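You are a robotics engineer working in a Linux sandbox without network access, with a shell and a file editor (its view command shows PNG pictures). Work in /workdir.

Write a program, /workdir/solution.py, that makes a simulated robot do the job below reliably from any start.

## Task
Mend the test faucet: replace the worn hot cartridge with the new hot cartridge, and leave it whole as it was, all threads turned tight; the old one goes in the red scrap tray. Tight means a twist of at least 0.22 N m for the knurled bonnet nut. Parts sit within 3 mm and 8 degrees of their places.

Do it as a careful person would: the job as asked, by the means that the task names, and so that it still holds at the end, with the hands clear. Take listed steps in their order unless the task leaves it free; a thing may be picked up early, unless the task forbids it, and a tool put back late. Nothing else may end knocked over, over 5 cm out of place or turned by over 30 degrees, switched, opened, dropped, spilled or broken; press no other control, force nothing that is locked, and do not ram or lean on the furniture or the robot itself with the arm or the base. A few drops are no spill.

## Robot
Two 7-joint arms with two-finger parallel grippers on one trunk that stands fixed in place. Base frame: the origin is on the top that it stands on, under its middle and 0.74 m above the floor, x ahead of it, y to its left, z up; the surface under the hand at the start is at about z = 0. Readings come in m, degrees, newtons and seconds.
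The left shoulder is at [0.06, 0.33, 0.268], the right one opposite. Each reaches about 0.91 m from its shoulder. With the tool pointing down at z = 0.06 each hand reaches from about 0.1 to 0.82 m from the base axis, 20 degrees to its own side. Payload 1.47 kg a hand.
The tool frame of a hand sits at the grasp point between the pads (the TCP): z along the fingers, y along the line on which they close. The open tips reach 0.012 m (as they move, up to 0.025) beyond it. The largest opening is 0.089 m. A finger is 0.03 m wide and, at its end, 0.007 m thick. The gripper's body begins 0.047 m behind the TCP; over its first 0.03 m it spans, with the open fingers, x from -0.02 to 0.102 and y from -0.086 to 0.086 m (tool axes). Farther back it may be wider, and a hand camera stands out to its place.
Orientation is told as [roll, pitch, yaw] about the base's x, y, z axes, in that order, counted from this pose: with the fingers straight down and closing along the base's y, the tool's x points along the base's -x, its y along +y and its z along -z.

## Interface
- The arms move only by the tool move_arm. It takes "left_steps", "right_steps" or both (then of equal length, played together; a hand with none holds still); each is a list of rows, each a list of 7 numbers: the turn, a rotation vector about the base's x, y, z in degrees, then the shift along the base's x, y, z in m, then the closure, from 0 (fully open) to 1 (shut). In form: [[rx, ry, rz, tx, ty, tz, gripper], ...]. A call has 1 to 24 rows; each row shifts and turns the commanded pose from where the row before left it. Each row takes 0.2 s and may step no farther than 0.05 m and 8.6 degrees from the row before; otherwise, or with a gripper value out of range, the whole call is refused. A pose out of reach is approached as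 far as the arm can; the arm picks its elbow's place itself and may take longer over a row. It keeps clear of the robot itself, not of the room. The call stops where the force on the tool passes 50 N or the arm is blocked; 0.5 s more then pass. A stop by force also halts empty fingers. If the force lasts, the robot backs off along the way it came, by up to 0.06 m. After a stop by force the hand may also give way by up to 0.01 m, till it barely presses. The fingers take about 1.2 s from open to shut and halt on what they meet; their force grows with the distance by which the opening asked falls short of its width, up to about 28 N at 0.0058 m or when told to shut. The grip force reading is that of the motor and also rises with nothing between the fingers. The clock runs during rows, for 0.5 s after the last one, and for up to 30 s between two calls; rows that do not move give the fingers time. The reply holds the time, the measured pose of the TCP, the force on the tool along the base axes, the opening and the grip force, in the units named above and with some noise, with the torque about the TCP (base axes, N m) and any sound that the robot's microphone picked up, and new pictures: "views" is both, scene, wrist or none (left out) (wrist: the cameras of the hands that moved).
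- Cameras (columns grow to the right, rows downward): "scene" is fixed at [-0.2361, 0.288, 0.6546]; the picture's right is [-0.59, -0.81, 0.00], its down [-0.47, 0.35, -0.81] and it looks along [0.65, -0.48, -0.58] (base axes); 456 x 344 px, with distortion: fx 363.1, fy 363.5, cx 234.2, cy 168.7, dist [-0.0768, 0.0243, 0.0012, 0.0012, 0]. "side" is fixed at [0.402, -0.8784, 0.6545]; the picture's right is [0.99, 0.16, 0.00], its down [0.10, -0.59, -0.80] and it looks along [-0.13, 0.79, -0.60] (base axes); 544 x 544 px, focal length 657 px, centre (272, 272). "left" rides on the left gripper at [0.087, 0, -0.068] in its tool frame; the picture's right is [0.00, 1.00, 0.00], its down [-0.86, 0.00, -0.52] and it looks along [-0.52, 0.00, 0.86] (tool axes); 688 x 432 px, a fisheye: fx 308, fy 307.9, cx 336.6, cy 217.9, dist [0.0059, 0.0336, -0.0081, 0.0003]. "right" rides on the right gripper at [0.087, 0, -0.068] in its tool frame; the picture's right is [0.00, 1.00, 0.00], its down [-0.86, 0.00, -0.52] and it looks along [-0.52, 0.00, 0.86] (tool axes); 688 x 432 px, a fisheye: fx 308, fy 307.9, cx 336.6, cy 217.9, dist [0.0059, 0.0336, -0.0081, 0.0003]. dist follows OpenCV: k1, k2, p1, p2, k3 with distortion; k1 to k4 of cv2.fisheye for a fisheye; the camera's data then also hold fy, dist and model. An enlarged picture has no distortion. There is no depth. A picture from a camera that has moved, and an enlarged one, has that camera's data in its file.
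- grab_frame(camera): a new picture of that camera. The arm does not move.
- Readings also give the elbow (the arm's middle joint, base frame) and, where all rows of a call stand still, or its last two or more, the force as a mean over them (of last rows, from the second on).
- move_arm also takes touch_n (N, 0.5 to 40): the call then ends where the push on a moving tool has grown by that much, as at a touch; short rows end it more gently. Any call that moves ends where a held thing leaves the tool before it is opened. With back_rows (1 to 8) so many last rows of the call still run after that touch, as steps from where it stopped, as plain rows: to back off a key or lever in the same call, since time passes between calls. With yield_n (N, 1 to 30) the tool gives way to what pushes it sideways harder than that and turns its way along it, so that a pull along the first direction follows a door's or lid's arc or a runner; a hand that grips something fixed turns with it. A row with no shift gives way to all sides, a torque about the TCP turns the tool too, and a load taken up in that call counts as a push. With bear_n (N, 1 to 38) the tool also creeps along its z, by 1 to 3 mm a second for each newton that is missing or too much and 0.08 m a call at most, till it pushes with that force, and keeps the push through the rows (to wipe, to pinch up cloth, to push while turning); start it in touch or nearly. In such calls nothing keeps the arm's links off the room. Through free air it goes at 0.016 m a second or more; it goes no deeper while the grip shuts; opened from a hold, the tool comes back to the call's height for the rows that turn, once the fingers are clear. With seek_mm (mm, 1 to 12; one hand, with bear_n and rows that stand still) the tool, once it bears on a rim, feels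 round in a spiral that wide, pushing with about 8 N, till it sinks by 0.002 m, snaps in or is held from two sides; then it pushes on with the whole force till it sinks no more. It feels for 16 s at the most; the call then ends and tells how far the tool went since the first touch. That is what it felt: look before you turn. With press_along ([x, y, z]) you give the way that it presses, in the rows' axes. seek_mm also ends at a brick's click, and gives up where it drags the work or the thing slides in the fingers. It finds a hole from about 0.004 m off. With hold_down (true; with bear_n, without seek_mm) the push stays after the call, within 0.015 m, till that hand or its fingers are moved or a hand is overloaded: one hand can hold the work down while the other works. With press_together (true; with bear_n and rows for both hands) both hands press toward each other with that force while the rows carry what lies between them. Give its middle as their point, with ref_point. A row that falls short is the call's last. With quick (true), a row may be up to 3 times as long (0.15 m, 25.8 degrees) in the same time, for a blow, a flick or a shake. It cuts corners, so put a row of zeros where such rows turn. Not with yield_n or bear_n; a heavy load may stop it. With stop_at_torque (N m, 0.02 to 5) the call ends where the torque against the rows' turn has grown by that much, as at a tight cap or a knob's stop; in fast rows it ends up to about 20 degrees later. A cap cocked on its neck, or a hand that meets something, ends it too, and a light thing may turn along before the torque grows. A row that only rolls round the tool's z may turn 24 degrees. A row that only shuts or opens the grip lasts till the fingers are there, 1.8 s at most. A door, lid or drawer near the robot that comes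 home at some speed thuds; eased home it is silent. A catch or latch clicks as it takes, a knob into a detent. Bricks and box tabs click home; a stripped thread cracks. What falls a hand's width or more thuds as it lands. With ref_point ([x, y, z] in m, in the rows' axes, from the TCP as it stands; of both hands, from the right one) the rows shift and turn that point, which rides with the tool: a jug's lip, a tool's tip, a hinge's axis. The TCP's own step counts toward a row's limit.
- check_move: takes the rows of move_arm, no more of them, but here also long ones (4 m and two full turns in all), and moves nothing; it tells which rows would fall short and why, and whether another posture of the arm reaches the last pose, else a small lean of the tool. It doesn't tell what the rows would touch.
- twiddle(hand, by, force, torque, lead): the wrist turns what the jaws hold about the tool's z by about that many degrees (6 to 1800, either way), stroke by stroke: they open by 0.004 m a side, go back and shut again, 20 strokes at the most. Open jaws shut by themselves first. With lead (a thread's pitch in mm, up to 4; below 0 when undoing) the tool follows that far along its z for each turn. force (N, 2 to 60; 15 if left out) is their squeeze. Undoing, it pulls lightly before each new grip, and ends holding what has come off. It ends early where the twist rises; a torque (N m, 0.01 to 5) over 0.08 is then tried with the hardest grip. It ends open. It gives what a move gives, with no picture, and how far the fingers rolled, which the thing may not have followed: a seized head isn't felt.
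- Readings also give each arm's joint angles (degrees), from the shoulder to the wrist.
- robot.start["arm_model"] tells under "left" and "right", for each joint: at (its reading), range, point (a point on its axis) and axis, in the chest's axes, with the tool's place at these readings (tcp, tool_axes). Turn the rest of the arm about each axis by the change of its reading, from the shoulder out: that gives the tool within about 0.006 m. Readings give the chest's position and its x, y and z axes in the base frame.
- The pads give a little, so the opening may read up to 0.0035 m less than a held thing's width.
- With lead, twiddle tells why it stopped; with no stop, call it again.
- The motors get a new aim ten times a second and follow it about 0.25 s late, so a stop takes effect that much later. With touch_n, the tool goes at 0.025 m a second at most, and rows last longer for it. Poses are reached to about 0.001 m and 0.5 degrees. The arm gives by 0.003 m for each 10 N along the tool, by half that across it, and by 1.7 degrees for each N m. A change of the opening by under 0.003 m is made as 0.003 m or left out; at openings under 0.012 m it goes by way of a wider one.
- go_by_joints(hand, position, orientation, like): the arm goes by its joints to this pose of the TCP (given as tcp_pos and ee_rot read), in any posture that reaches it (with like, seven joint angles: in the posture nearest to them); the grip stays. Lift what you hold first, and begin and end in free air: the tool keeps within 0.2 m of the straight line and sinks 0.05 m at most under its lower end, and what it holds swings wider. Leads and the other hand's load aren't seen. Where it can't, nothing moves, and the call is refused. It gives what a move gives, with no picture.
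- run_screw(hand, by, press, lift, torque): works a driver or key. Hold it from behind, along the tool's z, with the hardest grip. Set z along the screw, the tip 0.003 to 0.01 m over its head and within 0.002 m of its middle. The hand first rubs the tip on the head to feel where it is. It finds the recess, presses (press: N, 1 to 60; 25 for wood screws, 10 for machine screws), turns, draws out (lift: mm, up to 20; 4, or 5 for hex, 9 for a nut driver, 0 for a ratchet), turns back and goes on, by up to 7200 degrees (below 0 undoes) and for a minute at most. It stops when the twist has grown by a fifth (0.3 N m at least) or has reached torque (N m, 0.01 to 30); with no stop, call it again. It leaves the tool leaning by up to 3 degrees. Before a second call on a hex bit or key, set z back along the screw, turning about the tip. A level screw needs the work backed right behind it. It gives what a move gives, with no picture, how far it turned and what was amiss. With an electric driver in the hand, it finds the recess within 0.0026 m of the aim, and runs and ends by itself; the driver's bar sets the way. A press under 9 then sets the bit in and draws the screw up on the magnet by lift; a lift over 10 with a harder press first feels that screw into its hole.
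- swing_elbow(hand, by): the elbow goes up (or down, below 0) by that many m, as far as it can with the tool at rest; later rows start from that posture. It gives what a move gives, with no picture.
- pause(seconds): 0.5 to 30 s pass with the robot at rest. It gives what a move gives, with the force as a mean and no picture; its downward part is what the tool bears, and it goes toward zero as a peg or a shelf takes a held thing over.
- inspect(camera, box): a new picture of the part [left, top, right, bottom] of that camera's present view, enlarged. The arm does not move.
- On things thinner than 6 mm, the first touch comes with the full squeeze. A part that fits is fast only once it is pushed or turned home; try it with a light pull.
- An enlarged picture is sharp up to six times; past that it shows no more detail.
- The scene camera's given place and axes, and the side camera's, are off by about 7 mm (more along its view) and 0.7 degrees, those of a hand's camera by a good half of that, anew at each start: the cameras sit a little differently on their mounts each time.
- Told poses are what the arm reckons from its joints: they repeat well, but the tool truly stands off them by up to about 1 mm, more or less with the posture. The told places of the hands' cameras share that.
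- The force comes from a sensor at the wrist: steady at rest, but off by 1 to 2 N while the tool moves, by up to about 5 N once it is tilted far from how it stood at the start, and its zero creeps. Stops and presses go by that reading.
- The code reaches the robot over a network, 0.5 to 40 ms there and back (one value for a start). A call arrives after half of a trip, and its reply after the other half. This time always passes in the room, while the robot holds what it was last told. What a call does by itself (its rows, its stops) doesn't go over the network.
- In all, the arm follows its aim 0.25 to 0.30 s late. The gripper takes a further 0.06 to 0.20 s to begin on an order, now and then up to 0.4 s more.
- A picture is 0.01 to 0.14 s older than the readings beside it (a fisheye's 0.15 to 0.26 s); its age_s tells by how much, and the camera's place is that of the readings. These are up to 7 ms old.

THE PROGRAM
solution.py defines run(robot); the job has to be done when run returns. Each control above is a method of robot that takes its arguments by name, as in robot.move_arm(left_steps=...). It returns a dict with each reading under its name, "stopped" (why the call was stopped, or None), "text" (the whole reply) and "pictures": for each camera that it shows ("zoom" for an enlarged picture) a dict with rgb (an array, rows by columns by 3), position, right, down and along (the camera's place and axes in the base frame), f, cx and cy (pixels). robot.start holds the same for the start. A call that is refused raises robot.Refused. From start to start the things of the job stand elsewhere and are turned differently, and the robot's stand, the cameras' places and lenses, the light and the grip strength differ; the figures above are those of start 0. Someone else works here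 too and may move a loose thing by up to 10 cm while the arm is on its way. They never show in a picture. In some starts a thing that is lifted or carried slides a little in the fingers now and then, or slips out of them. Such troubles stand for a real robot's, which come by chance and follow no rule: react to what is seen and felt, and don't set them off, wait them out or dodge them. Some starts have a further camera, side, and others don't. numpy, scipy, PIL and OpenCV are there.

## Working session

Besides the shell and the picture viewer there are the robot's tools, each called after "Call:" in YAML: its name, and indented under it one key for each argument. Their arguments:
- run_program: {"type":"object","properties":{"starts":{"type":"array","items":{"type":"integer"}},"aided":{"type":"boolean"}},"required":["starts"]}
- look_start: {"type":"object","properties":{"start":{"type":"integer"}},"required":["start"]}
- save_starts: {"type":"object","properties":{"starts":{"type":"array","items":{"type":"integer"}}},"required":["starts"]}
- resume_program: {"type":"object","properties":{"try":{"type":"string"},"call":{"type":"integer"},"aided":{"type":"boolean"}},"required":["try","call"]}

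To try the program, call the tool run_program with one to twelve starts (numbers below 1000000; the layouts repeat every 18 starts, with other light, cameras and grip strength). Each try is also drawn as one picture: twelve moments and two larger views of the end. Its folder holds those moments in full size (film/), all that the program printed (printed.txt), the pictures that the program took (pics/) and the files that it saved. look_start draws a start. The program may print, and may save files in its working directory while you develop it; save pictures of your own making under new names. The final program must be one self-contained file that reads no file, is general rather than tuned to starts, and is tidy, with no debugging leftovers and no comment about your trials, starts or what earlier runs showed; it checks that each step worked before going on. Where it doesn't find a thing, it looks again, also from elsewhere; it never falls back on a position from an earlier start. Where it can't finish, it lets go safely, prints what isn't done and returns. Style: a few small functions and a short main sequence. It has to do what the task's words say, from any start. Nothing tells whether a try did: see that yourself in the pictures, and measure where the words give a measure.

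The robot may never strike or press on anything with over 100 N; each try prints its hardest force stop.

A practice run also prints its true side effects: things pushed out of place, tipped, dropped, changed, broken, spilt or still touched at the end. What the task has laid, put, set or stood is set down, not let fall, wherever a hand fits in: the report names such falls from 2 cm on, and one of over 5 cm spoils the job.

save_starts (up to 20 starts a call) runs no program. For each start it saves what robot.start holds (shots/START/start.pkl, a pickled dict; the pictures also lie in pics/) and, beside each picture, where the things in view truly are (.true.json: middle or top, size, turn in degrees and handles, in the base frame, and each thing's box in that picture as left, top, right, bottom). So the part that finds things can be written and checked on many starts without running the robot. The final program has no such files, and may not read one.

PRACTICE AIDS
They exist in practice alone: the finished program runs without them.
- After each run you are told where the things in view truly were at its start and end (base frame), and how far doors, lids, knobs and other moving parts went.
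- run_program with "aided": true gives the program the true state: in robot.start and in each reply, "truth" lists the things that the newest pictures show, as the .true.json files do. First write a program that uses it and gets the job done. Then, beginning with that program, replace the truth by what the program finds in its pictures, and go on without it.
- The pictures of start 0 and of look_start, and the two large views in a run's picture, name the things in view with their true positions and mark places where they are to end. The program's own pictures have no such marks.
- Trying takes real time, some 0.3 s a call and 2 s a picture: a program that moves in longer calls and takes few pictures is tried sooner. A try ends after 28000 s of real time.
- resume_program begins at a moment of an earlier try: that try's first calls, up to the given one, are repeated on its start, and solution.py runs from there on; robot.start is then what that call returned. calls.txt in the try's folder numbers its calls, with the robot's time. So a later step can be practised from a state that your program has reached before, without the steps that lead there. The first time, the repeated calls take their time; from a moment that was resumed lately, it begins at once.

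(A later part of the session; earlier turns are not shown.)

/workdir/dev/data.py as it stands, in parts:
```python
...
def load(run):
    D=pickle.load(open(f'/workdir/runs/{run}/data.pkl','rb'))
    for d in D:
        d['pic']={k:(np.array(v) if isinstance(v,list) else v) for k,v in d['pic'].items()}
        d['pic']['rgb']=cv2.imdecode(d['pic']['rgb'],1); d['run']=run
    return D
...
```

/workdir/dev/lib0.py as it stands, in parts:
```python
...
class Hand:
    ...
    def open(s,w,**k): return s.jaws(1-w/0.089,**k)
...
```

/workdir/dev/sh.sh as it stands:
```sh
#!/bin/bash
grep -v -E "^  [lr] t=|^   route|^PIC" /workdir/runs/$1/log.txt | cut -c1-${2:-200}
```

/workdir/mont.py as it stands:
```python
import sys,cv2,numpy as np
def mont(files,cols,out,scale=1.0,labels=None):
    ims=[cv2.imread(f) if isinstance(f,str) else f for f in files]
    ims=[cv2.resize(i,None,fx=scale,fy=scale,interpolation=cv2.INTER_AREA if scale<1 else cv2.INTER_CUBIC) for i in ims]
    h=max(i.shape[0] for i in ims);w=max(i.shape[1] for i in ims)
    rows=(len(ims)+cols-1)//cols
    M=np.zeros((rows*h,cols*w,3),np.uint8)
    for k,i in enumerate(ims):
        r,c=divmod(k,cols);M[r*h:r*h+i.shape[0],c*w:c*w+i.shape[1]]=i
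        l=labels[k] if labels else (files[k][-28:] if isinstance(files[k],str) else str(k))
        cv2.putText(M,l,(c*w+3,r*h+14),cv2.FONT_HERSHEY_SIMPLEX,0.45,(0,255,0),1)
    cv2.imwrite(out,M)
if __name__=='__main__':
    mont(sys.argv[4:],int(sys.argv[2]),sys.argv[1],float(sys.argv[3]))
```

```bash
cd /workdir; grep -n -A14 "FIT new cartridge score 0.54 \[-201.7" runs/018_start5/log.txt | cut -c1-260 | head -40; echo; grep -n -B14 -A6 "left the tool" runs/018_start5/log.txt | cut -c1-260 | head -50
```

```text
474:FIT new cartridge score 0.54 [-201.7  -83.    10.9] axis [-0.56 -0.83  0.03] mark was 144 err [ 0.   0.5 -0.1] yaw 144.0 tilt 88
475-  r t=569.8 [0.1578, 0.0283, 0.0969, -124.0997, 29.9003] F [-0.2, -1.0, 0.3] T [0.09, -0.01, 0.03] w 0.0297 j [33, -19, 47, 170, -10, -4, 36] 
476-  r t=572.7 [0.1745, 0.0531, 0.0445, -124.15, 30.0006] F [-0.4, -0.5, 0.4] T [0.01, -0.03, 0.0] w 0.0297 j [-34, -19, 110, 164, -14, -19, 41] 
477-  r t=573.8 [0.1747, 0.0528, 0.0423, -124.1495, 29.9006] F [-0.6, -0.7, 1.8] T [-0.01, -0.02, -0.01] w 0.0297 j [-35, -19, 112, 164, -15, -19, 42] ['stopped in row 3 (right hand): TOUCH']
478-TROUBLE new cartridge the fingers met something on their way down
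479-  r t=575.0 [0.1747, 0.0528, 0.0423, -124.1, 30.0003] F [-0.4, -0.4, 1.5] T [0.0, -0.04, 0.0] w 0.0297 j [-35, -19, 112, 164, -15, -19, 42] 
480-  r t=580.2 [0.1744, 0.053, 0.1597, -124.1, 30.0003] F [-0.1, -0.4, 0.1] T [0.03, -0.01, 0.02] w 0.0297 j [49, -24, 30, 163, 0, 11, 24] 
481-  r t=581.4 [0.1743, 0.053, 0.1596, -124.1, 30.0003] F [-0.2, -0.4, 0.3] T [0.02, -0.02, 0.01] w 0.0297 j [63, -22, 11, 162, -26, 12, 42] ['right hand out of reach, approached as far as the arm can: row 1']
482-   route 7 top 0.16 plan 1.5s [0.187, 0.071, 0.13, -120.0, 0.0] cost 0 [80.0, -1.0, -8.0, 136.0, -0.0, 45.0, 13.0]
483-  r t=583.2 [0.1865, 0.0721, 0.1295, -120.0, -0.0] F [0.3, 0.0, 0.6] T [-0.02, 0.05, 0.0] w 0.0297 j [76, -1, -4, 136, 0, 45, 13] 
484-  r t=584.2 [0.1865, 0.072, 0.1295, -120.0003, 0.1] F [0.2, 0.1, 0.6] T [-0.02, 0.03, 0.0] w 0.0297 j [76, -1, -4, 136, 0, 45, 13] 
485-PIC 71 ['zoom']
486-   route 11 top 0.13 plan 0.2s [0.187, 0.071, 0.13, -195.0, 0.0] cost 7 [75.0, -1.0, -3.0, 136.0, -0.0, 45.0, 87.0]
487-  r t=586.9 [0.1867, 0.072, 0.1294, -194.9007, 0.2] F [0.2, -0.2, 0.5] T [0.03, 0.04, 0.0] w 0.0297 j [73, -1, 0, 136, 0, 46, 88] 
488-  r t=587.8 [0.1867, 0.072, 0.1294, -195.0007, 0.2] F [0.3, -0.1, 0.6] T [0.01, 0.05, 0.0] w 0.0297 j [73, -1, -1, 136, 0, 46, 88] 

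409-   route 31 top 0.24 plan 4.7s [0.035, -0.178, 0.052, -126.626, -30.0] cost 252 [46.0, -24.0, 39.0, 169.0, 31.0, 63.0, 4.0]
410-  r t=492.9 [0.0539, -0.1548, 0.2394, -118.6, -28.9] F [0.7, 0.2, 0.1] T [-0.01, 0.09, -0.05] w 0.0297 j [47, -41, 26, 145, 18, 102, 1] 
411-  r t=494.7 [0.0548, -0.1542, 0.1193, -126.4508, -30.5001] F [0.9, 0.3, 0.3] T [0.0, 0.11, -0.06] w 0.0297 j [44, -30, 33, 159, 24, 79, 4] 
412-  r t=495.7 [0.0549, -0.1541, 0.1196, -126.4505, -30.3001] F [0.7, 0.3, 0.2] T [-0.02, 0.09, -0.04] w 0.0297 j [44, -30, 33, 160, 24, 79, 4] 
413-PIC 61 ['zoom']
414-FIT new cartridge score 0.56 [  53.8 -239.5   28. ] axis [0. 0. 1.] mark was 68 err [-0.2 -0.3  0. ] yaw 68.0 tilt 0
415-  r t=496.7 [0.0549, -0.1541, 0.1196, -126.4505, -30.3001] F [0.9, 0.3, 0.2] T [-0.02, 0.11, -0.05] w 0.0297 j [44, -30, 33, 160, 24, 79, 4] 
416-  r t=499.6 [0.0367, -0.179, 0.0674, -126.4505, -30.3001] F [0.9, 0.3, 0.2] T [-0.02, 0.12, -0.06] w 0.0297 j [48, -27, 37, 168, 30, 68, 4] 
417-  r t=501.0 [0.0368, -0.1788, 0.0523, -126.4505, -30.3001] F [0.9, 0.1, 0.2] T [0.01, 0.11, -0.06] w 0.0297 j [47, -23, 38, 168, 30, 63, 4] 
418-  r t=502.6 [0.0359, -0.1784, 0.0524, -126.4505, -30.3001] F [0.5, 0.3, 0.3] T [-0.01, 0.07, -0.04] w 0.0119 j [47, -23, 38, 168, 30, 63, 4] 
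419-  r t=503.9 [0.0369, -0.1781, 0.0624, -126.5006, -30.2003] F [0.9, 0.3, -0.5] T [-0.05, 0.14, -0.06] w 0.0119 j [47, -26, 37, 168, 30, 66, 4] 
420-  r t=505.9 [0.0553, -0.1552, 0.1189, -126.4505, -30.3001] F [0.9, 0.2, -0.1] T [-0.01, 0.12, -0.06] w 0.0119 j [45, -30, 32, 160, 24, 79, 4] 
421-  r t=506.9 [0.054, -0.1552, 0.1187, -126.4505, -30.3001] F [0.5, -0.1, -0.1] T [0.04, 0.06, -0.05] w 0.0119 j [54, -28, 23, 160, 20, 77, 8] ['right hand out of reach, approached as far as the arm can: row 1']
422-   route 17 top 0.12 plan 2.7s [0.254, 0.107, 0.052, -120.0, -30.3] cost 70 [50.0, 40.0, 18.0, 91.0, -8.0, 81.0, 11.0]
423:  r t=510.6 [0.2561, 0.1072, 0.1021, -119.6976, -30.8003] F [0.6, 0.7, 0.1] T [-0.06, 0.06, -0.03] w 0.0 j [50, 36, 19, 88, -7, 88, 11] ['stopped in row 16 (right hand): the held thing left the tool']
424:TROUBLE new cartridge stopped in row 16 (right hand): the held thing left the tool; the commanded pose is now the measured one
425-  r t=511.7 [0.2561, 0.1071, 0.1022, -119.6979, -30.7003] F [0.8, 0.2, 0.4] T [0.01, 0.1, -0.06] w 0.0 j [50, 36, 19, 88, -7, 87, 11] 
426-  r t=513.3 [0.2561, 0.1071, 0.1022, -119.6979, -30.7003] F [1.0, 0.3, 0.5] T [0.01, 0.11, -0.07] w 0.03 j [50, 36, 19, 88, -7, 87, 11] 
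427-  r t=516.2 [0.2561, 0.1073, 0.1599, -119.6982, -30.6003] F [0.7, 0.1, 0.0] T [0.0, 0.1, -0.06] w 0.03 j [50, 33, 20, 85, -6, 95, 10] 
428-   route 7 top 0.16 plan 0.2s [0.252, 0.1, 0.13, -120.0, 0.0] cost 0 [45.0, 8.0, 22.0, 125.0, -4.0, 47.0, 9.0]
429-  r t=518.0 [0.2521, 0.0996, 0.1303, -119.9002, -0.1] F [0.1, -0.1, 0.4] T [0.01, 0.02, 0.0] w 0.03 j [45, 8, 22, 125, -4, 48, 9] 
430-  r t=519.0 [0.2521, 0.1, 0.1305, -119.9, 0.0] F [0.1, -0.1, 0.3] T [0.0, 0.03, 0.0] w 0.03 j [45, 8, 22, 125, -4, 48, 9] 
```

View /workdir/runs/018_start5/film.png

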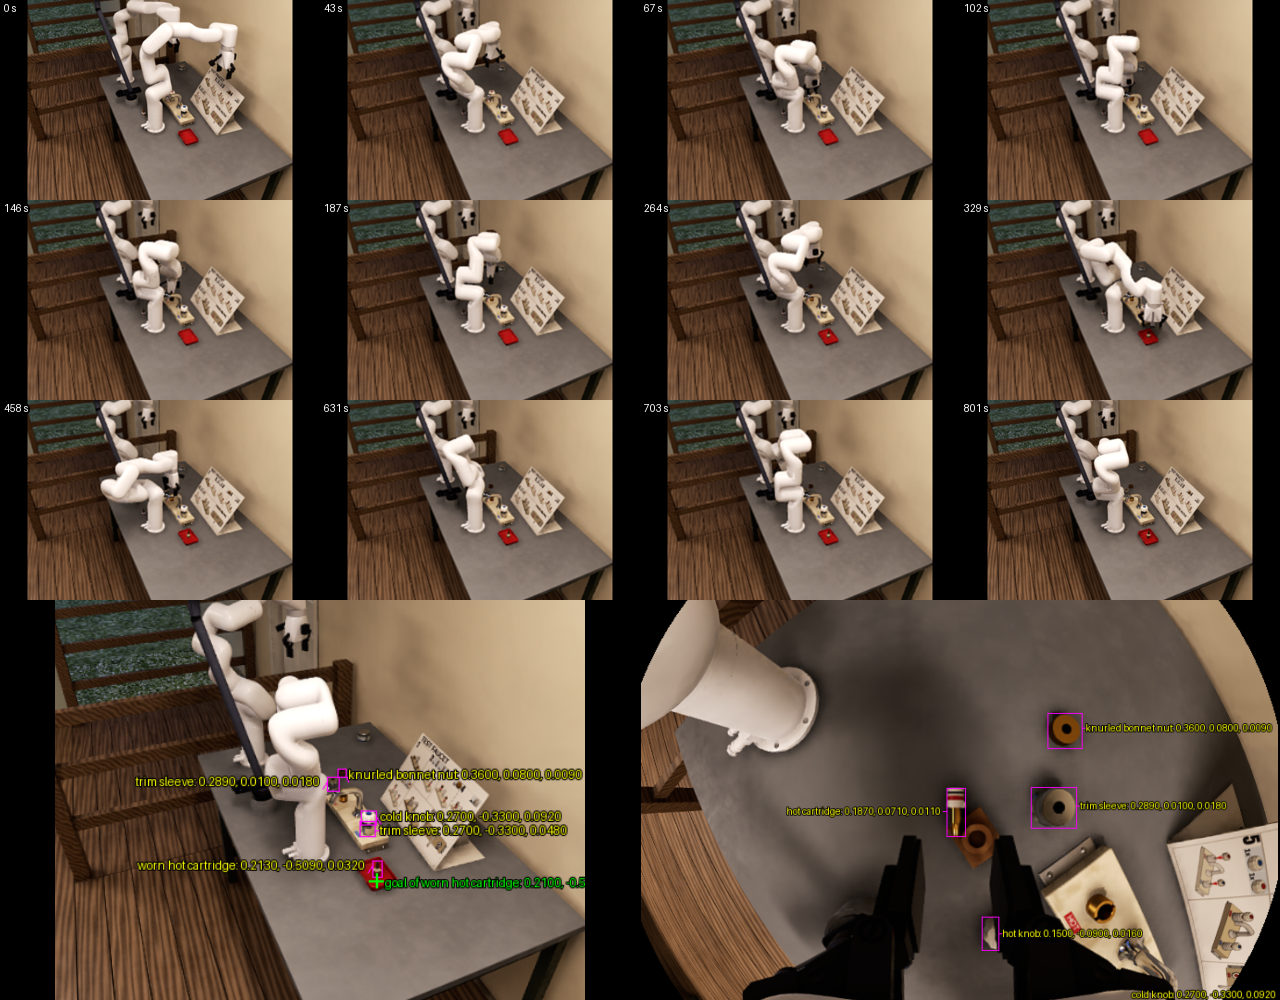

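```bash
cd /workdir; ls runs/018_start5/pics | tail -5; ls runs/018_start5/pics | wc -l; cat dev/data.py; ls runs/018_start5/pics/*.png | sed -n '1,12p;60,75p'; python - <<'E'
import json,glob,collections
for n in range(18):
    names={}
    for f in glob.glob(f'/workdir/shots/{n}/pics/*.true.json'):
        for t in json.load(open(f))['things']:
            names[t['name']]=t
    if n==0: print(json.dumps(names,indent=0)[:3000])
    print(n,sorted(names))
E
```

```text
613_zoom.png
617_zoom.json
617_zoom.png
623_zoom.json
623_zoom.png
196
import pickle,glob,cv2,numpy as np,sys
sys.path.insert(0,'/workdir')
from mont import mont
def load(run):
    D=pickle.load(open(f'/workdir/runs/{run}/data.pkl','rb'))
    for d in D:
        d['pic']={k:(np.array(v) if isinstance(v,list) else v) for k,v in d['pic'].items()}
        d['pic']['rgb']=cv2.imdecode(d['pic']['rgb'],1); d['run']=run
    return D
def runs(pat): return sorted(p.split('/')[-2] for p in glob.glob(f'/workdir/runs/{pat}/data.pkl'))
runs/018_start5/pics/000_left.png
runs/018_start5/pics/000_right.png
runs/018_start5/pics/000_scene.png
runs/018_start5/pics/000_side.png
runs/018_start5/pics/014_right.png
runs/018_start5/pics/018_right.png
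runs/018_start5/pics/023_right.png
runs/018_start5/pics/027_right.png
runs/018_start5/pics/033_zoom.png
runs/018_start5/pics/039_zoom.png
runs/018_start5/pics/046_zoom.png
runs/018_start5/pics/064_zoom.png
runs/018_start5/pics/385_zoom.png
runs/018_start5/pics/391_zoom.png
runs/018_start5/pics/395_zoom.png
runs/018_start5/pics/399_zoom.png
runs/018_start5/pics/404_zoom.png
runs/018_start5/pics/410_zoom.png
runs/018_start5/pics/427_zoom.png
runs/018_start5/pics/431_zoom.png
runs/018_start5/pics/437_right.png
runs/018_start5/pics/442_right.png
runs/018_start5/pics/446_right.png
runs/018_start5/pics/450_right.png
runs/018_start5/pics/455_zoom.png
runs/018_start5/pics/460_zoom.png
runs/018_start5/pics/467_zoom.png
runs/018_start5/pics/477_zoom.png
{
"hot cartridge": {
"name": "hot cartridge",
"centre": [
0.15,
0.081,
0.028
],
"size": [
0.019,
0.027,
0.056
],
"yaw": 33.0,
"tilt": 0,
"foot_top_z": [
0.0,
0.056
],
"box": [
395,
-135,
430,
-101
]
},
"trim sleeve": {
"name": "trim sleeve",
"centre": [
0.424,
-0.184,
0.048
],
"size": [
0.046,
0.046,
0.035
],
"yaw": -45.0,
"tilt": 0,
"foot_top_z": [
0.03,
0.065
],
"box": [
183,
73,
226,
117
]
},
"hot knob": {
"name": "hot knob",
"centre": [
0.283,
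-0.042,
0.092
],
"size": [
0.046,
0.046,
0.031
],
"yaw": -45.0,
"tilt": 0,
"foot_top_z": [
0.077,
0.108
],
"box": [
277,
-62,
327,
-14
]
},
"cold knob": {
"name": "cold knob",
"centre": [
0.424,
-0.184,
0.092
],
"size": [
0.046,
0.046,
0.031
],
"yaw": -45.0,
"tilt": 0,
"foot_top_z": [
0.077,
0.108
],
"box": [
162,
80,
209,
126
]
},
"red scrap tray": {
"name": "red scrap tray",
"centre": [
0.509,
-0.353,
0.011
],
"size": [
0.12,
0.09,
0.022
],
"yaw": -45.0,
"tilt": 0,
"foot_top_z": [
0.0,
0.022
],
"box": [
93,
108,
165,
199
]
},
"leaflet": {
"name": "leaflet",
"centre": [
0.53,
0.108,
0.133
],
"size": [
0.42,
0.193,
0.265
],
"yaw": -51.0,
"tilt": 0,
"foot_top_z": [
0.0,
0.265
],
"box": [
276,
10,
672,
393
]
}
}
0 ['cold knob', 'hot cartridge', 'hot knob', 'leaflet', 'red scrap tray', 'trim sleeve']
1 ['cold knob', 'hot cartridge', 'hot knob', 'leaflet', 'red scrap tray', 'trim sleeve']
2 ['cold knob', 'hot cartridge', 'hot knob', 'leaflet', 'red scrap tray', 'trim sleeve']
3 ['cold knob', 'hot cartridge', 'hot knob', 'leaflet', 'red scrap tray', 'trim sleeve']
4 ['cold knob', 'hot cartridge', 'hot knob', 'leaflet', 'red scrap tray', 'trim sleeve']
5 ['cold knob', 'hot cartridge', 'hot knob', 'leaflet', 'red scrap tray', 'trim sleeve']
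6 ['cold knob', 'hot cartridge', 'hot knob', 'leaflet', 'red scrap tray', 'trim sleeve']
7 ['cold knob', 'hot cartridge', 'hot knob', 'leaflet', 'red scrap tray', 'trim sleeve']
8 ['cold knob', 'hot cartridge', 'hot knob', 'leaflet', 'red scrap tray', 'trim sleeve']
9 ['cold knob', 'hot cartridge', 'hot knob', 'leaflet', 'red scrap tray', 'trim sleeve']
10 ['cold knob', 'hot cartridge', 'hot knob', 'leaflet', 'red scrap tray', 'trim sleeve']
11 ['cold knob', 'hot cartridge', 'hot knob', 'leaflet', 'red scrap tray', 'trim sleeve']
12 ['cold knob', 'hot cartridge', 'hot knob', 'leaflet', 'red scrap tray', 'trim sleeve']
13 ['cold knob', 'hot cartridge', 'hot knob', 'leaflet', 'red scrap tray', 'trim sleeve']
14 ['cold knob', 'hot cartridge', 'hot knob', 'leaflet', 'red scrap tray', 'trim sleeve']
15 []
16 ['cold knob', 'hot cartridge', 'hot knob', 'leaflet', 'red scrap tray', 'trim sleeve']
17 ['cold knob', 'hot cartridge', 'hot knob', 'leaflet', 'red scrap tray', 'trim sleeve']
```

```bash
cd /workdir; cat mont.py; python - <<'E'
import cv2,numpy as np
P='/workdir/runs/018_start5/pics/'
ims=[cv2.resize(cv2.imread(P+n),(480,480)) for n in ('033_zoom.png','039_zoom.png','455_zoom.png','460_zoom.png','467_zoom.png','617_zoom.png')]
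cv2.imwrite('/tmp/m.png',np.vstack([np.hstack(ims[:3]),np.hstack(ims[3:])]))
E
```

```text
import sys,cv2,numpy as np
def mont(files,cols,out,scale=1.0,labels=None):
    ims=[cv2.imread(f) if isinstance(f,str) else f for f in files]
    ims=[cv2.resize(i,None,fx=scale,fy=scale,interpolation=cv2.INTER_AREA if scale<1 else cv2.INTER_CUBIC) for i in ims]
    h=max(i.shape[0] for i in ims);w=max(i.shape[1] for i in ims)
    rows=(len(ims)+cols-1)//cols
    M=np.zeros((rows*h,cols*w,3),np.uint8)
    for k,i in enumerate(ims):
        r,c=divmod(k,cols);M[r*h:r*h+i.shape[0],c*w:c*w+i.shape[1]]=i
        l=labels[k] if labels else (files[k][-28:] if isinstance(files[k],str) else str(k))
        cv2.putText(M,l,(c*w+3,r*h+14),cv2.FONT_HERSHEY_SIMPLEX,0.45,(0,255,0),1)
    cv2.imwrite(out,M)
if __name__=='__main__':
    mont(sys.argv[4:],int(sys.argv[2]),sys.argv[1],float(sys.argv[3]))
```

View /tmp/m.png

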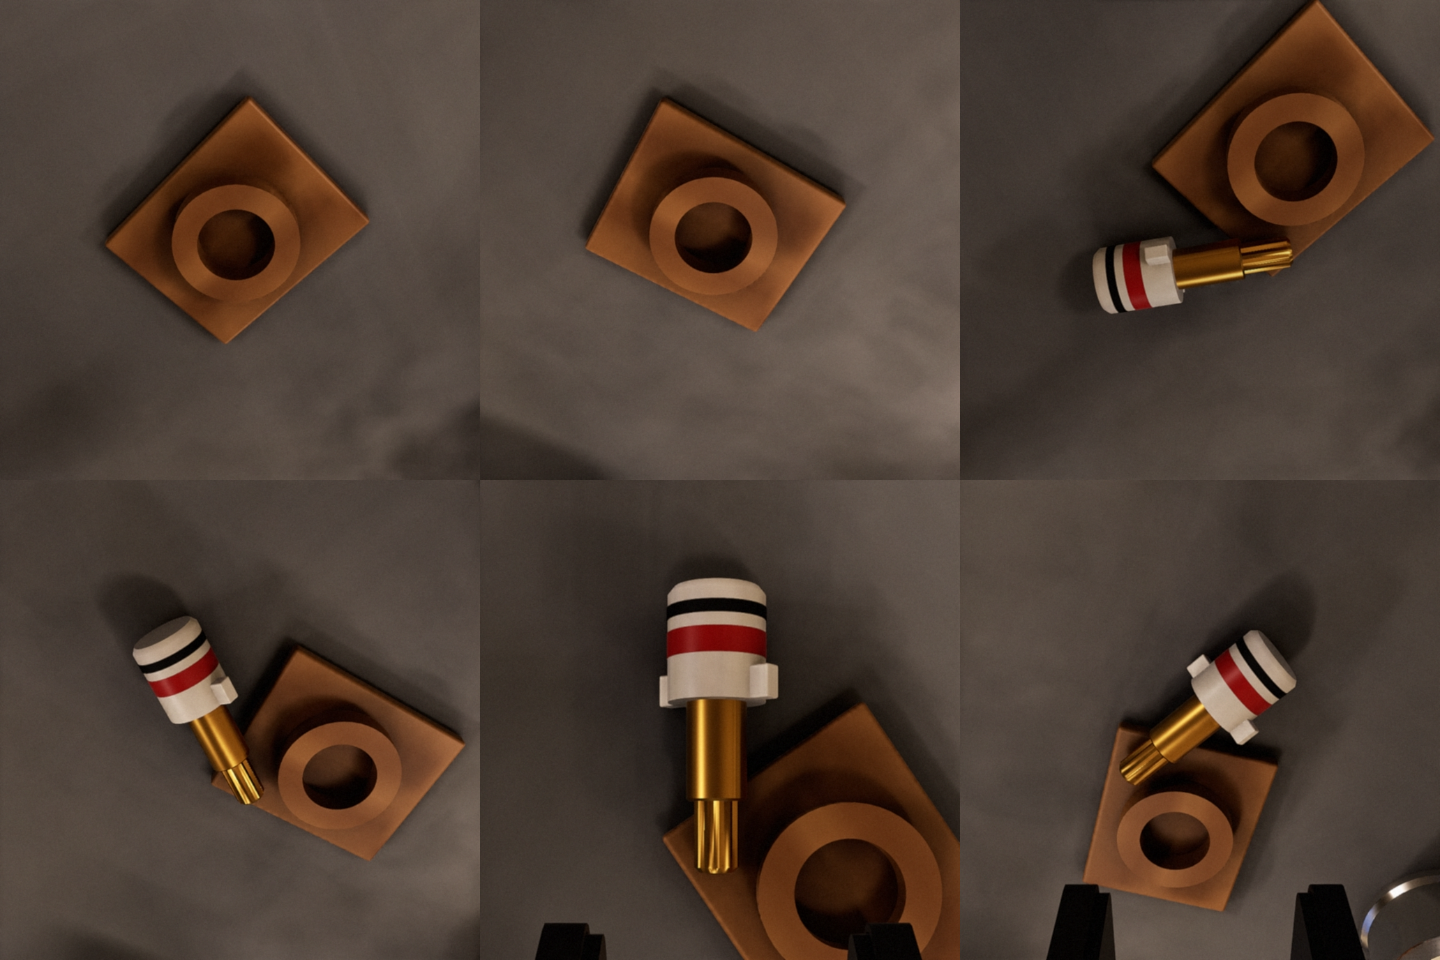

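```bash
cd /workdir; for r in runs/017* runs/018*; do echo "== $r $(tail -1 $r/calls.txt | cut -c1-60)"; grep -E "^TROUBLE" $r/log.txt | cut -c1-130 | uniq -c | head -8; done; python - <<'E'
import json,glob,numpy as np
for n in range(18):
    T={}
    for f in glob.glob(f'/workdir/shots/{n}/pics/*.true.json'):
        for t in json.load(open(f))['things']:
            if 'centre' in t: T[t['name']]=t
    if not T: continue
    h=np.array(T['hot knob']['centre'][:2]); y=T['hot knob']['yaw']; a=np.radians(y); R=np.array([[np.cos(a),np.sin(a)],[-np.sin(a),np.cos(a)]])
    c=np.array(T['hot cartridge']['centre'][:2]); mid=h+0.1*R[0]
    B=min(([0.06,0.33],[0.06,-0.33]),key=lambda b:np.linalg.norm(mid-b))
    tr=np.array(T['red scrap tray']['centre'][:2])
    print(n,'hot',h,y,'arm','L' if B[1]>0 else 'R','d_hot %.2f'%np.linalg.norm(h-B),'cart',c,'local',(R@(c-h)).round(2),'d %.2f mast %.2f'%(np.linalg.norm(c-B),np.linalg.norm(c)),'tray',tr,'d %.2f'%np.linalg.norm(tr-B))
E
```

```text
== runs/017_start0 410 599.7 s move_arm
      1 TROUBLE trim sleeve the fingers did not close on it
== runs/017_start2 373 495.4 s move_arm
== runs/018_start1 363 542.3 s move_arm
      1 TROUBLE trim sleeve the fingers did not close on it
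== runs/018_start10 760 961.6 s move_arm
     12 TROUBLE new cartridge the new cartridge is not where it was
== runs/018_start11 321 465.6 s move_arm
== runs/018_start12 423 646.6 s move_arm
      1 TROUBLE trim sleeve stopped in row 17 (right hand): the held thing left the tool; the commanded pose is now the measured one
== runs/018_start13 314 471.3 s move_arm
== runs/018_start3 359 554.2 s move_arm
== runs/018_start4 205 283.3 s move_arm
      1 TROUBLE bonnet nut stopped in row 14 (right hand): the held thing left the tool; the commanded pose is now the measured one
      1 TROUBLE new cartridge the new cartridge is not where it was
== runs/018_start5 577 801.4 s move_arm
      2 TROUBLE new cartridge the new cartridge is not where it was
      1 TROUBLE new cartridge stopped in row 16 (right hand): the held thing left the tool; the commanded pose is now the measured one
      9 TROUBLE new cartridge the fingers met something on their way down
== runs/018_start6 317 472.0 s move_arm
== runs/018_start7 146 218.9 s inspect
== runs/018_start8 245 368.2 s move_arm
      1 TROUBLE bonnet nut the arm has no clear way there
      1 TROUBLE bonnet nut stopped in row 23 (right hand): the held thing left the tool; the commanded pose is now the measured one
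      1 TROUBLE new cartridge the arm has no clear way there
== runs/018_start9 307 444.2 s move_arm
0 hot [ 0.283 -0.042] -45.0 arm R d_hot 0.36 cart [0.15  0.081] local [-0.18 -0.01] d 0.42 mast 0.17 tray [ 0.509 -0.353] d 0.45
1 hot [ 0.212 -0.042] -45.0 arm R d_hot 0.33 cart [0.257 0.077] local [-0.05  0.12] d 0.45 mast 0.27 tray [ 0.439 -0.353] d 0.38Traceback (most recent call last):
  File "<stdin>", line 11, in <module>
KeyError: 'red scrap tray'
```

```bash
cd /workdir; python - <<'E'
import json,glob,numpy as np
for n in range(18):
    T={}
    for f in glob.glob(f'/workdir/shots/{n}/pics/*.true.json'):
        for t in json.load(open(f))['things']:
            if 'centre' in t: T[t['name']]=t
    if not T: continue
    h=np.array(T['hot knob']['centre'][:2]); y=T['hot knob']['yaw']; a=np.radians(y); R=np.array([[np.cos(a),np.sin(a)],[-np.sin(a),np.cos(a)]])
    c=np.array(T['hot cartridge']['centre'][:2]); mid=h+0.1*R[0]
    B=min(([0.06,0.33],[0.06,-0.33]),key=lambda b:np.linalg.norm(mid-b))
    tr=np.array([0.38,-0.06])@R+h
    L=T['leaflet']
    print(n,'hot',h,y,'arm','L' if B[1]>0 else 'R','d_hot %.2f'%np.linalg.norm(h-B),'cart',c,'local',(R@(c-h)).round(2),'d %.2f mast %.2f'%(np.linalg.norm(c-B),np.linalg.norm(c)),'tray',tr.round(2),'d %.2f'%np.linalg.norm(tr-B),'leaflet',(R@(np.array(L['centre'][:2])-h)).round(2),L['yaw']-y)
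E
grep -B12 -A8 "did not close" runs/018_start1/log.txt | cut -c1-250
```

```text
0 hot [ 0.283 -0.042] -45.0 arm R d_hot 0.36 cart [0.15  0.081] local [-0.18 -0.01] d 0.42 mast 0.17 tray [ 0.51 -0.35] d 0.45 leaflet [0.07 0.28] -6.0
1 hot [ 0.212 -0.042] -45.0 arm R d_hot 0.33 cart [0.257 0.077] local [-0.05  0.12] d 0.45 mast 0.27 tray [ 0.44 -0.35] d 0.38 leaflet [0.19 0.26] 3.0
2 hot [0.453 0.212] -135.0 arm L d_hot 0.41 cart [0.564 0.25 ] local [-0.11  0.05] d 0.51 mast 0.62 tray [ 0.14 -0.01] d 0.35 leaflet [0.07 0.22] 4.0
3 hot [ 0.283 -0.042] -45.0 arm R d_hot 0.36 cart [0.244 0.082] local [-0.12  0.06] d 0.45 mast 0.26 tray [ 0.51 -0.35] d 0.45 leaflet [0.11 0.2 ] 1.0
4 hot [0.212 0.028] -45.0 arm R d_hot 0.39 cart [ 0.158 -0.249] local [ 0.16 -0.23] d 0.13 mast 0.29 tray [ 0.44 -0.28] d 0.38 leaflet [0.25 0.18] 2.0
5 hot [ 0.27 -0.13] -90.0 arm R d_hot 0.29 cart [ 0.031 -0.184] local [ 0.05 -0.24] d 0.15 mast 0.19 tray [ 0.21 -0.51] d 0.23 leaflet [0.23 0.23] -4.0
6 hot [ 0.247 -0.007] -45.0 arm R d_hot 0.37 cart [0.175 0.115] local [-0.14  0.04] d 0.46 mast 0.21 tray [ 0.47 -0.32] d 0.41 leaflet [0.12 0.28] -7.0
7 hot [ 0.27 -0.13] -90.0 arm R d_hot 0.29 cart [ 0.088 -0.22 ] local [ 0.09 -0.18] d 0.11 mast 0.24 tray [ 0.21 -0.51] d 0.23 leaflet [0.2 0.2] -5.0
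8 hot [ 0.177 -0.007] -45.0 arm R d_hot 0.34 cart [ 0.096 -0.204] local [ 0.08 -0.2 ] d 0.13 mast 0.23 tray [ 0.4  -0.32] d 0.34 leaflet [0.2  0.25] 4.0
9 hot [0.453 0.212] -135.0 arm L d_hot 0.41 cart [0.439 0.314] local [-0.06 -0.08] d 0.38 mast 0.54 tray [ 0.14 -0.01] d 0.35 leaflet [0.05 0.28] -5.0
10 hot [ 0.247 -0.007] -45.0 arm R d_hot 0.37 cart [ 0.156 -0.254] local [ 0.11 -0.24] d 0.12 mast 0.30 tray [ 0.47 -0.32] d 0.41 leaflet [0.13 0.22] 9.0
11 hot [0.453 0.212] -135.0 arm L d_hot 0.41 cart [0.503 0.462] local [-0.21 -0.14] d 0.46 mast 0.68 tray [ 0.14 -0.01] d 0.35 leaflet [0.1  0.27] 3.0
12 hot [ 0.212 -0.042] -45.0 arm R d_hot 0.33 cart [ 0.271 -0.248] local [ 0.19 -0.1 ] d 0.23 mast 0.37 tray [ 0.44 -0.35] d 0.38 leaflet [0.22 0.24] -3.0
13 hot [ 0.283 -0.042] -45.0 arm R d_hot 0.36 cart [ 0.177 -0.101] local [-0.03 -0.12] d 0.26 mast 0.20 tray [ 0.51 -0.35] d 0.45 leaflet [0.22 0.21] -10.0
14 hot [ 0.283 -0.042] -45.0 arm R d_hot 0.36 cart [0.109 0.105] local [-0.23 -0.02] d 0.44 mast 0.15 tray [ 0.51 -0.35] d 0.45 leaflet [0.07 0.2 ] 13.0
16 hot [0.453 0.212] -135.0 arm L d_hot 0.41 cart [0.288 0.195] local [ 0.13 -0.1 ] d 0.26 mast 0.35 tray [ 0.14 -0.01] d 0.35 leaflet [0.01 0.25] -4.0
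17 hot [0.453 0.212] -135.0 arm L d_hot 0.41 cart [0.567 0.265] local [-0.12  0.04] d 0.51 mast 0.63 tray [ 0.14 -0.01] d 0.35 leaflet [0.02 0.23] -4.0
FIT bonnet nut score 0.51 [-0.1  0.6 50.4] axis [0. 0. 1.] mark was 60 err [ 0.4  0.5 -0.6] yaw -69.0 tilt 0
STEP fit the trim sleeve
  r t=393.8 [0.2117, -0.0418, 0.1432, 15.5003, -0.2] F [-0.4, 0.4, 0.9] T [-0.05, -0.06, -0.02] w 0.0632 j [56, -22, 6, 153, 3, 48, -136] 
   route 22 top 0.20 plan 0.5s [0.501, -0.219, 0.033, -59.953, 0.0] cost 7 [26.0, 17.0, -12.0, 132.0, 7.0, 31.0, -111.0]
  r t=398.7 [0.5004, -0.2199, 0.1083, -59.1998, -0.1] F [-0.3, 0.5, 1.0] T [-0.08, -0.05, -0.01] w 0.0632 j [27, 7, -13, 130, 2, 43, -108] 
  r t=399.6 [0.5001, -0.22, 0.108, -59.0998, -0.1] F [-0.3, 0.5, 1.0] T [-0.07, -0.05, -0.02] w 0.0632 j [27, 7, -13, 130, 2, 43, -108] 
PIC 23 ['zoom']
FIT trim sleeve score 0.56 [329.6  79.   17.5] axis [0. 0. 1.] mark was -60 err [-0.1  0.4 -0.5] yaw -60.0 tilt 0
  r t=400.7 [0.5001, -0.22, 0.108, -59.0998, -0.1] F [-0.3, 0.5, 0.6] T [-0.06, -0.05, -0.02] w 0.0632 j [27, 7, -13, 130, 2, 43, -108] 
  r t=403.6 [0.5, -0.2201, 0.0478, -59.0998, -0.1] F [-0.4, 0.9, 0.4] T [-0.13, -0.07, 0.0] w 0.0632 j [25, 15, -11, 132, 5, 33, -110] 
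  r t=405.0 [0.5, -0.2202, 0.0332, -59.1998, -0.1] F [-0.4, 0.5, 0.9] T [-0.08, -0.06, -0.02] w 0.0632 j [25, 17, -10, 132, 6, 31, -111] 
  r t=406.8 [0.4999, -0.2202, 0.033, -59.1998, -0.1] F [-0.4, 0.5, 0.8] T [-0.07, -0.05, -0.01] w 0.0 j [25, 17, -10, 132, 6, 31, -111] 
TROUBLE trim sleeve the fingers did not close on it
  r t=408.0 [0.4999, -0.2202, 0.033, -59.1998, -0.1] F [-0.4, 0.6, 0.9] T [-0.08, -0.05, -0.01] w 0.0 j [25, 17, -10, 132, 6, 31, -111] 
  r t=409.9 [0.4999, -0.2202, 0.033, -59.1998, -0.1] F [-0.3, 0.4, 0.7] T [-0.06, -0.04, -0.02] w 0.0632 j [25, 17, -10, 132, 6, 31, -111] 
  r t=415.5 [0.5001, -0.2203, 0.1596, -59.1998, -0.1] F [-0.1, 0.6, 0.9] T [-0.08, -0.03, -0.02] w 0.0632 j [25, 2, -11, 127, 0, 51, -107] 
   route 4 top 0.16 plan 0.2s [0.501, -0.22, 0.13, -60.0, 0.0] cost 0 [25.0, 5.0, -11.0, 129.0, 1.0, 47.0, -107.0]
  r t=416.8 [0.5001, -0.2202, 0.13, -59.2, 0.0] F [-0.5, 0.1, 1.0] T [0.01, -0.08, -0.02] w 0.0632 j [25, 5, -11, 129, 1, 46, -108] 
  r t=417.7 [0.4999, -0.2202, 0.1301, -59.1998, -0.1] F [-0.5, 0.5, 0.7] T [-0.06, -0.07, -0.01] w 0.0632 j [25, 4, -11, 129, 1, 46, -108] 
PIC 24 ['zoom']
   route 11 top 0.13 plan 0.3s [0.501, -0.22, 0.13, -135.0, 0.0] cost 8 [28.0, 5.0, -14.0, 129.0, 2.0, 47.0, -32.0]
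```

```bash
cd /workdir; dev/sh.sh 018_start8 250 | head -70; grep -n "route" runs/018_start8/log.txt | cut -c1-200
```

```text
faucet merit 0.50 (array([ 0.17 , -0.006,  0.   ]), np.float64(-44.99999999999999))
faucet merit 0.43 (array([ 0.174, -0.004,  0.   ]), np.float64(-44.99999999999999))
cal 7 rms 0.97 [-0.7  0.7  2. ] [0.44 0.14 0.07]
room [ 0.1765 -0.0063  0.    ] -45.071078876821645 leaflet [0.204 0.156 0.   ] tray [ 0.3764 -0.0587  0.    ] bare 1225
shaped [([0.082, -0.196, 0.0], 0.2), ([-0.172, -0.186, 0.0], 0.16), ([0.002, 0.142, 0.0], 0.14), ([-0.232, -0.224, 0.0], 0.13)]
FIT new cartridge score 0.48 [  82.3 -195.7   28. ] axis [0. 0. 1.] mark was 0 err [0.1 1.2 0. ] yaw 9.0 tilt 0
STEP take off the knob
FIT knob score 0.58 [-0.   0.1 93. ] axis [0. 0. 1.] mark was -45 err [-0.5  0.8  1. ] yaw -45.0 tilt 0
FIT knob score 0.70 [332.5  78.7  15.5] axis [0. 0. 1.] mark was -60 err [-0.   0.9 -0.5] yaw -60.0 tilt 0
STEP take off the trim sleeve
FIT trim sleeve score 0.60 [ 0.3  0.1 47.9] axis [0. 0. 1.] mark was -45 err [-0.2  0.6 -0.1] yaw -45.0 tilt 0
FIT trim sleeve score 0.67 [-110.8 -300.3   17.5] axis [0. 0. 1.] mark was -150 err [-0.4  0.1 -0.5] yaw -150.0 tilt 0
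STEP take off the bonnet nut
   no way {'ranked': 5, 'j[7]': 1} [  -0.1145   -0.1403    0.1077 -150.0005    0.3   ] [111.5 -35.3  24.4 167.4  18.7  47.1  88.8]
TROUBLE bonnet nut the arm has no clear way there
FIT bonnet nut score 0.46 [ 0.1  0.  52. ] axis [0. 0. 1.] mark was -45 err [-0.5  0.6  1. ] yaw -45.0 tilt 0
FIT bonnet nut score 0.51 [-0.1 -0.6 51.1] axis [0. 0. 1.] mark was -45 err [-1.1  0.3  0.1] yaw -45.0 tilt 0
TROUBLE bonnet nut stopped in row 23 (right hand): the held thing left the tool; the commanded pose is now the measured one
FIT bonnet nut score 0.66 [432.8  63.5   8.5] axis [0. 0. 1.] mark was 45 err [ 0.1  1.1 -0.5] yaw -43.0 tilt 0
STEP scrap the worn cartridge
FIT worn cartridge score 0.42 [ 2.   0.3 59.7] axis [0. 0. 1.] mark was -45 err [ 1.1 -0.6 -2.3] yaw -45.0 tilt 0
FIT worn cartridge score 0.62 [378.7 -57.1  32. ] axis [0. 0. 1.] mark was -56 err [0.5 0.3 0. ] yaw -53.0 tilt 0
STEP fit the new cartridge
FIT new cartridge score 0.54 [  82.8 -196.    28. ] axis [0. 0. 1.] mark was 9 err [0.1 0.6 0. ] yaw 9.0 tilt 0
   check: right hand would fall short: row 14, 15, 16, 17, 18, 19, 20, 21, 22, 23, 24 (row 14: the arm would meet the other arm; short by 0.022 m and 1.0 degrees; another posture of the arm reaches the last pos
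   check: right hand would fall short: row 18, 19, 20, 21, 22, 23, 24 (row 18: the arm would meet the other arm; short by 0.012 m and 0.0 degrees; no clear posture reaches the last pose from here; it does with 
   check: right hand would fall short: row 19, 20, 21, 22, 23, 24 (row 19: the arm would meet the other arm; short by 0.026 m and 0.0 degrees; no clear posture reaches the last pose from here; it does with the 
   check: right hand would fall short: row 15, 16, 17, 18, 19, 20, 21, 22, 23, 24 (row 15: the arm would meet the other arm; short by 0.004 m and 0.0 degrees; no clear posture reaches the last pose from here; i
   check: right hand would fall short: row 15, 16, 17, 18, 19, 20, 21, 22, 23, 24 (row 15: the arm would meet the other arm; short by 0.016 m and 3.0 degrees; another posture of the arm reaches the last pose)
FIT new cartridge score 0.59 [-270.4 -131.3   28. ] axis [0. 0. 1.] mark was -45 err [-1.5 -0.6  0. ] yaw -45.0 tilt 0
   no way {'ranked': 102, 'forearm': 386} [  -0.0751    0.1106    0.1192 -150.3     -30.1   ] [ 81.8  16.1  14.1 117.7  26.7  62.4  50.3]
TROUBLE new cartridge the arm has no clear way there
   no way {'ranked': 59, 'forearm': 66} [  -0.0751    0.1106    0.16   -150.3     -30.1   ] [ 81.   12.2  14.5 115.6  26.3  67.9  52.5]
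changed [([-0.038, 0.02, 0.03], 0.65), ([0.08, -0.192, 0.0], 0.64), ([-0.262, -0.122, 0.0], 0.46), ([-0.088, -0.264, 0.0], 0.42), ([-0.128, -0.262, 0.0], 0.35), ([0.352, -0.046, 0.004], 0.34), ([0.4, 0.064, 0.0], 0.34), ([0.294, 0.088, 0.0], 0.33)]
shaped [([-0.172, -0.188, 0.0], 0.16), ([-0.244, -0.216, 0.0], 0.15), ([-0.014, 0.158, 0.0], 0.14), ([-0.21, -0.206, 0.0], 0.14)]
   no way {'ranked': 37} [   0.17     -0.006     0.33   -223.7422    0.    ] [ 40.1 -29.8  23.6 125.3  11.9  82.6 102.8]
   no way {'ranked': 54} [   0.17     -0.006     0.33   -223.7422    0.    ] [ 40.1 -29.8  23.6 125.3  11.9  82.6 102.8]
FIT new cartridge score 0.15 [ -82.2 -280.1   29.3] axis [-0.17  0.06 -0.98] mark was -45 err [  26.  -238.9    1.3] yaw -45.0 tilt 0
   no way {'ranked': 66} [  -0.0726   -0.1305    0.13   -135.        0.    ] [123.  -41.6   0.8 168.7   0.7  53.3  78. ]
   no way {'ranked': 39, 'j[4]': 11, 'forearm': 9} [  -0.0726   -0.1305    0.13   -135.        0.    ] [123.  -41.6   0.8 168.7   0.7  53.3  78. ]
   no way {'ranked': 72, 'j[4]': 9, 'forearm': 26, 'j[7]': 4, 'j[2]': 1} [  -0.0726   -0.1305    0.13   -135.        0.    ] [123.  -41.6   0.8 168.7   0.7  53.3  78. ]
   no way {'ranked': 0} [  -0.0726   -0.1305    0.13   -135.        0.    ] [123.  -41.6   0.8 168.7   0.7  53.3  78. ]
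   no way {'ranked': 0} [  -0.0726   -0.1305    0.13   -135.        0.    ] [123.  -41.6   0.8 168.7   0.7  53.3  78. ]
   no way {'ranked': 60} [  -0.0726   -0.1305    0.13   -135.        0.    ] [123.  -41.6   0.8 168.7   0.7  53.3  78. ]
   no way {'ranked': 0} [  -0.0726   -0.1305    0.13   -135.        0.    ] [123.  -41.6   0.8 168.7   0.7  53.3  78. ]
   no way {'ranked': 72} [  -0.0726   -0.1305    0.13   -135.        0.    ] [123.  -41.6   0.8 168.7   0.7  53.3  78. ]
   no way {'ranked': 24} [  -0.0726   -0.1305    0.13   -135.        0.    ] [123.  -41.6   0.8 168.7   0.7  53.3  78. ]
   no way {'ranked': 24} [  -0.0726   -0.1305    0.13   -135.        0.    ] [123.  -41.6   0.8 168.7   0.7  53.3  78. ]
   no way {'ranked': 20} [  -0.0726   -0.1305    0.13   -135.        0.    ] [123.  -41.6   0.8 168.7   0.7  53.3  78. ]
   no way {'ranked': 24} [  -0.0726   -0.1305    0.13   -135.        0.    ] [123.  -41.6   0.8 168.7   0.7  53.3  78. ]
   no way {'ranked': 0} [  -0.0726   -0.1305    0.13   -135.        0.    ] [123.  -41.6   0.8 168.7   0.7  53.3  78. ]
   no way {'ranked': 24} [  -0.0726   -0.1305    0.13   -135.        0.    ] [123.  -41.6   0.8 168.7   0.7  53.3  78. ]
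Traceback (most recent call last):
  File "solution.py", line 1084, in run
    fitter.bring(*steps[0][1:])
    ~~~~~~~~~~~~^^^^^^^^^^^^^^^
  File "solution.py", line 803, in bring
    self.scout.find(part)
    ~~~~~~~~~~~~~~~^^^^^^
  File "solution.py", line 770, in find
    raise Trouble(f"the {part.name} is nowhere to be seen")
<run_path>.Trouble: the new cartridge is nowhere to be seen

4:   route 22 top 0.42 plan 1.5s [0.32, 0.33, 0.42, 90.0, 0.0] cost 60 [23.0, -40.0, -13.0, 118.0, -8.0, 101.0, -79.0]
8:   route 46 top 0.34 plan 1.5s [0.17, -0.006, 0.33, 346.258, 0.0] cost 41 [65.0, -27.0, 4.0, 126.0, 2.0, 81.0, -97.0]
13:   route 8 top 0.33 plan 0.3s [0.17, -0.006, 0.33, 296.258, 0.0] cost 5 [55.0, -27.0, 13.0, 126.0, 6.0, 81.0, -51.0]
17:   route 13 top 0.33 plan 0.2s [0.17, -0.006, 0.33, 206.258, 0.0] cost 9 [36.0, -31.0, 27.0, 125.0, 14.0, 83.0, 31.0]
22:   route 10 top 0.33 plan 1.6s [0.17, -0.006, 0.33, 136.258, 0.0] cost 27 [33.0, -32.0, 29.0, 125.0, 15.0, 83.0, 100.0]
31:   route 16 top 0.33 plan 10.6s [0.096, -0.203, 0.22, 210.0, 0.0] cost 155 [71.0, -81.0, 2.0, 167.0, 2.0, 94.0, 41.0]
35:   route 15 top 0.22 plan 0.9s [0.096, -0.203, 0.22, 285.0, 0.0] cost 156 [89.0, -82.0, -9.0, 167.0, -9.0, 95.0, -18.0]
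42:   route 12 top 0.22 plan 1.1s [0.176, -0.006, 0.104, 314.929, 0.0] cost 3 [109.0, -16.0, -40.0, 152.0, -15.0, 41.0, -53.0]
54:   route 21 top 0.15 plan 6.0s [0.467, -0.186, 0.029, 300.0, 0.3] cost 103 [68.0, 22.0, -47.0, 136.0, 30.0, 33.0, -123.0]
66:   route 22 top 0.20 plan 1.8s [0.176, -0.006, 0.063, -45.071, 0.0] cost 1 [93.0, -6.0, -24.0, 154.0, -5.0, 31.0, -61.0]
77:   route 31 top 0.30 plan 7.1s [-0.114, -0.14, 0.033, -150.0, 0.1] cost 109 [71.0, -38.0, 77.0, 167.0, 62.0, 43.0, 60.0]
94:   route 30 top 0.36 plan 1.3s [0.176, -0.006, 0.17, -75.0, 0.0] cost 18 [122.0, -31.0, -49.0, 146.0, -28.0, 59.0, -12.0]
100:   route 11 top 0.17 plan 2.1s [0.176, -0.006, 0.17, -150.0, 0.0] cost 17 [74.0, -20.0, -3.0, 147.0, -1.0, 53.0, 41.0]
106:   route 4 top 0.17 plan 0.5s [0.177, -0.006, 0.07, -30.071, 0.0] cost 14 [81.0, -7.0, -11.0, 154.0, -2.0, 32.0, -78.0]
164:   route 26 top 0.15 plan 3.2s [0.523, -0.268, 0.026, -60.0, -0.1] cost 133 [44.0, 24.0, -36.0, 129.0, 25.0, 34.0, -130.0]
171:   route 4 top 0.16 plan 1.1s [0.524, -0.269, 0.13, -60.0, 0.0] cost 0 [51.0, 10.0, -44.0, 126.0, 9.0, 48.0, -119.0]
176:   route 11 top 0.13 plan 1.4s [0.524, -0.269, 0.13, -135.0, 0.0] cost 7 [59.0, 11.0, -53.0, 125.0, 12.0, 48.0, -47.0]
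184:   route 24 top 0.16 plan 2.6s [0.176, -0.006, 0.085, -45.071, 0.0] cost 9 [94.0, -10.0, -25.0, 154.0, -7.0, 36.0, -59.0]
195:   route 22 top 0.24 plan 0.4s [0.401, -0.314, 0.2, -60.0, 0.0] cost 4 [68.0, -45.0, -56.0, 142.0, -38.0, 72.0, -84.0]
200:   route 7 top 0.20 plan 5.5s [0.403, -0.317, 0.055, -60.0, -0.1] cost 3 [37.0, -4.0, -35.0, 155.0, -5.0, 29.0, -114.0]
215:   route 19 top 0.21 plan 4.1s [0.097, -0.196, 0.052, -96.5, -30.0] cost 262 [24.0, -35.0, 64.0, 167.0, 29.0, 66.0, -30.0]
232:   route 36 top 0.30 plan 15.4s [-0.101, 0.096, 0.052, -150.0, -30.2] cost 95 [63.0, 27.0, 38.0, 123.0, 17.0, 48.0, 57.0]
249:   route 26 top 0.33 plan 1.2s [0.17, -0.006, 0.33, -13.742, 0.0] cost 14 [81.0, -27.0, -8.0, 126.0, -3.0, 81.0, -91.0]
254:   route 8 top 0.33 plan 0.2s [0.17, -0.006, 0.33, -63.742, 0.0] cost 5 [73.0, -27.0, -1.0, 126.0, -1.0, 81.0, -44.0]
258:   route 13 top 0.33 plan 0.2s [0.17, -0.006, 0.33, -153.742, 0.0] cost 9 [54.0, -28.0, 13.0, 126.0, 6.0, 81.0, 39.0]
262:   route 10 top 0.33 plan 0.3s [0.17, -0.006, 0.33, -223.742, 0.0] cost 7 [40.0, -30.0, 24.0, 125.0, 12.0, 82.0, 103.0]
270:   route 20 top 0.33 plan 5.9s [-0.073, -0.13, 0.13, -210.0, 0.0] cost 60 [68.0, -68.0, 56.0, 164.0, 52.0, 77.0, 111.0]
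275:   route 11 top 0.13 plan 1.7s [-0.073, -0.13, 0.13, -135.0, 0.0] cost 28 [123.0, -42.0, 0.0, 169.0, 0.0, 53.0, 78.0]
```

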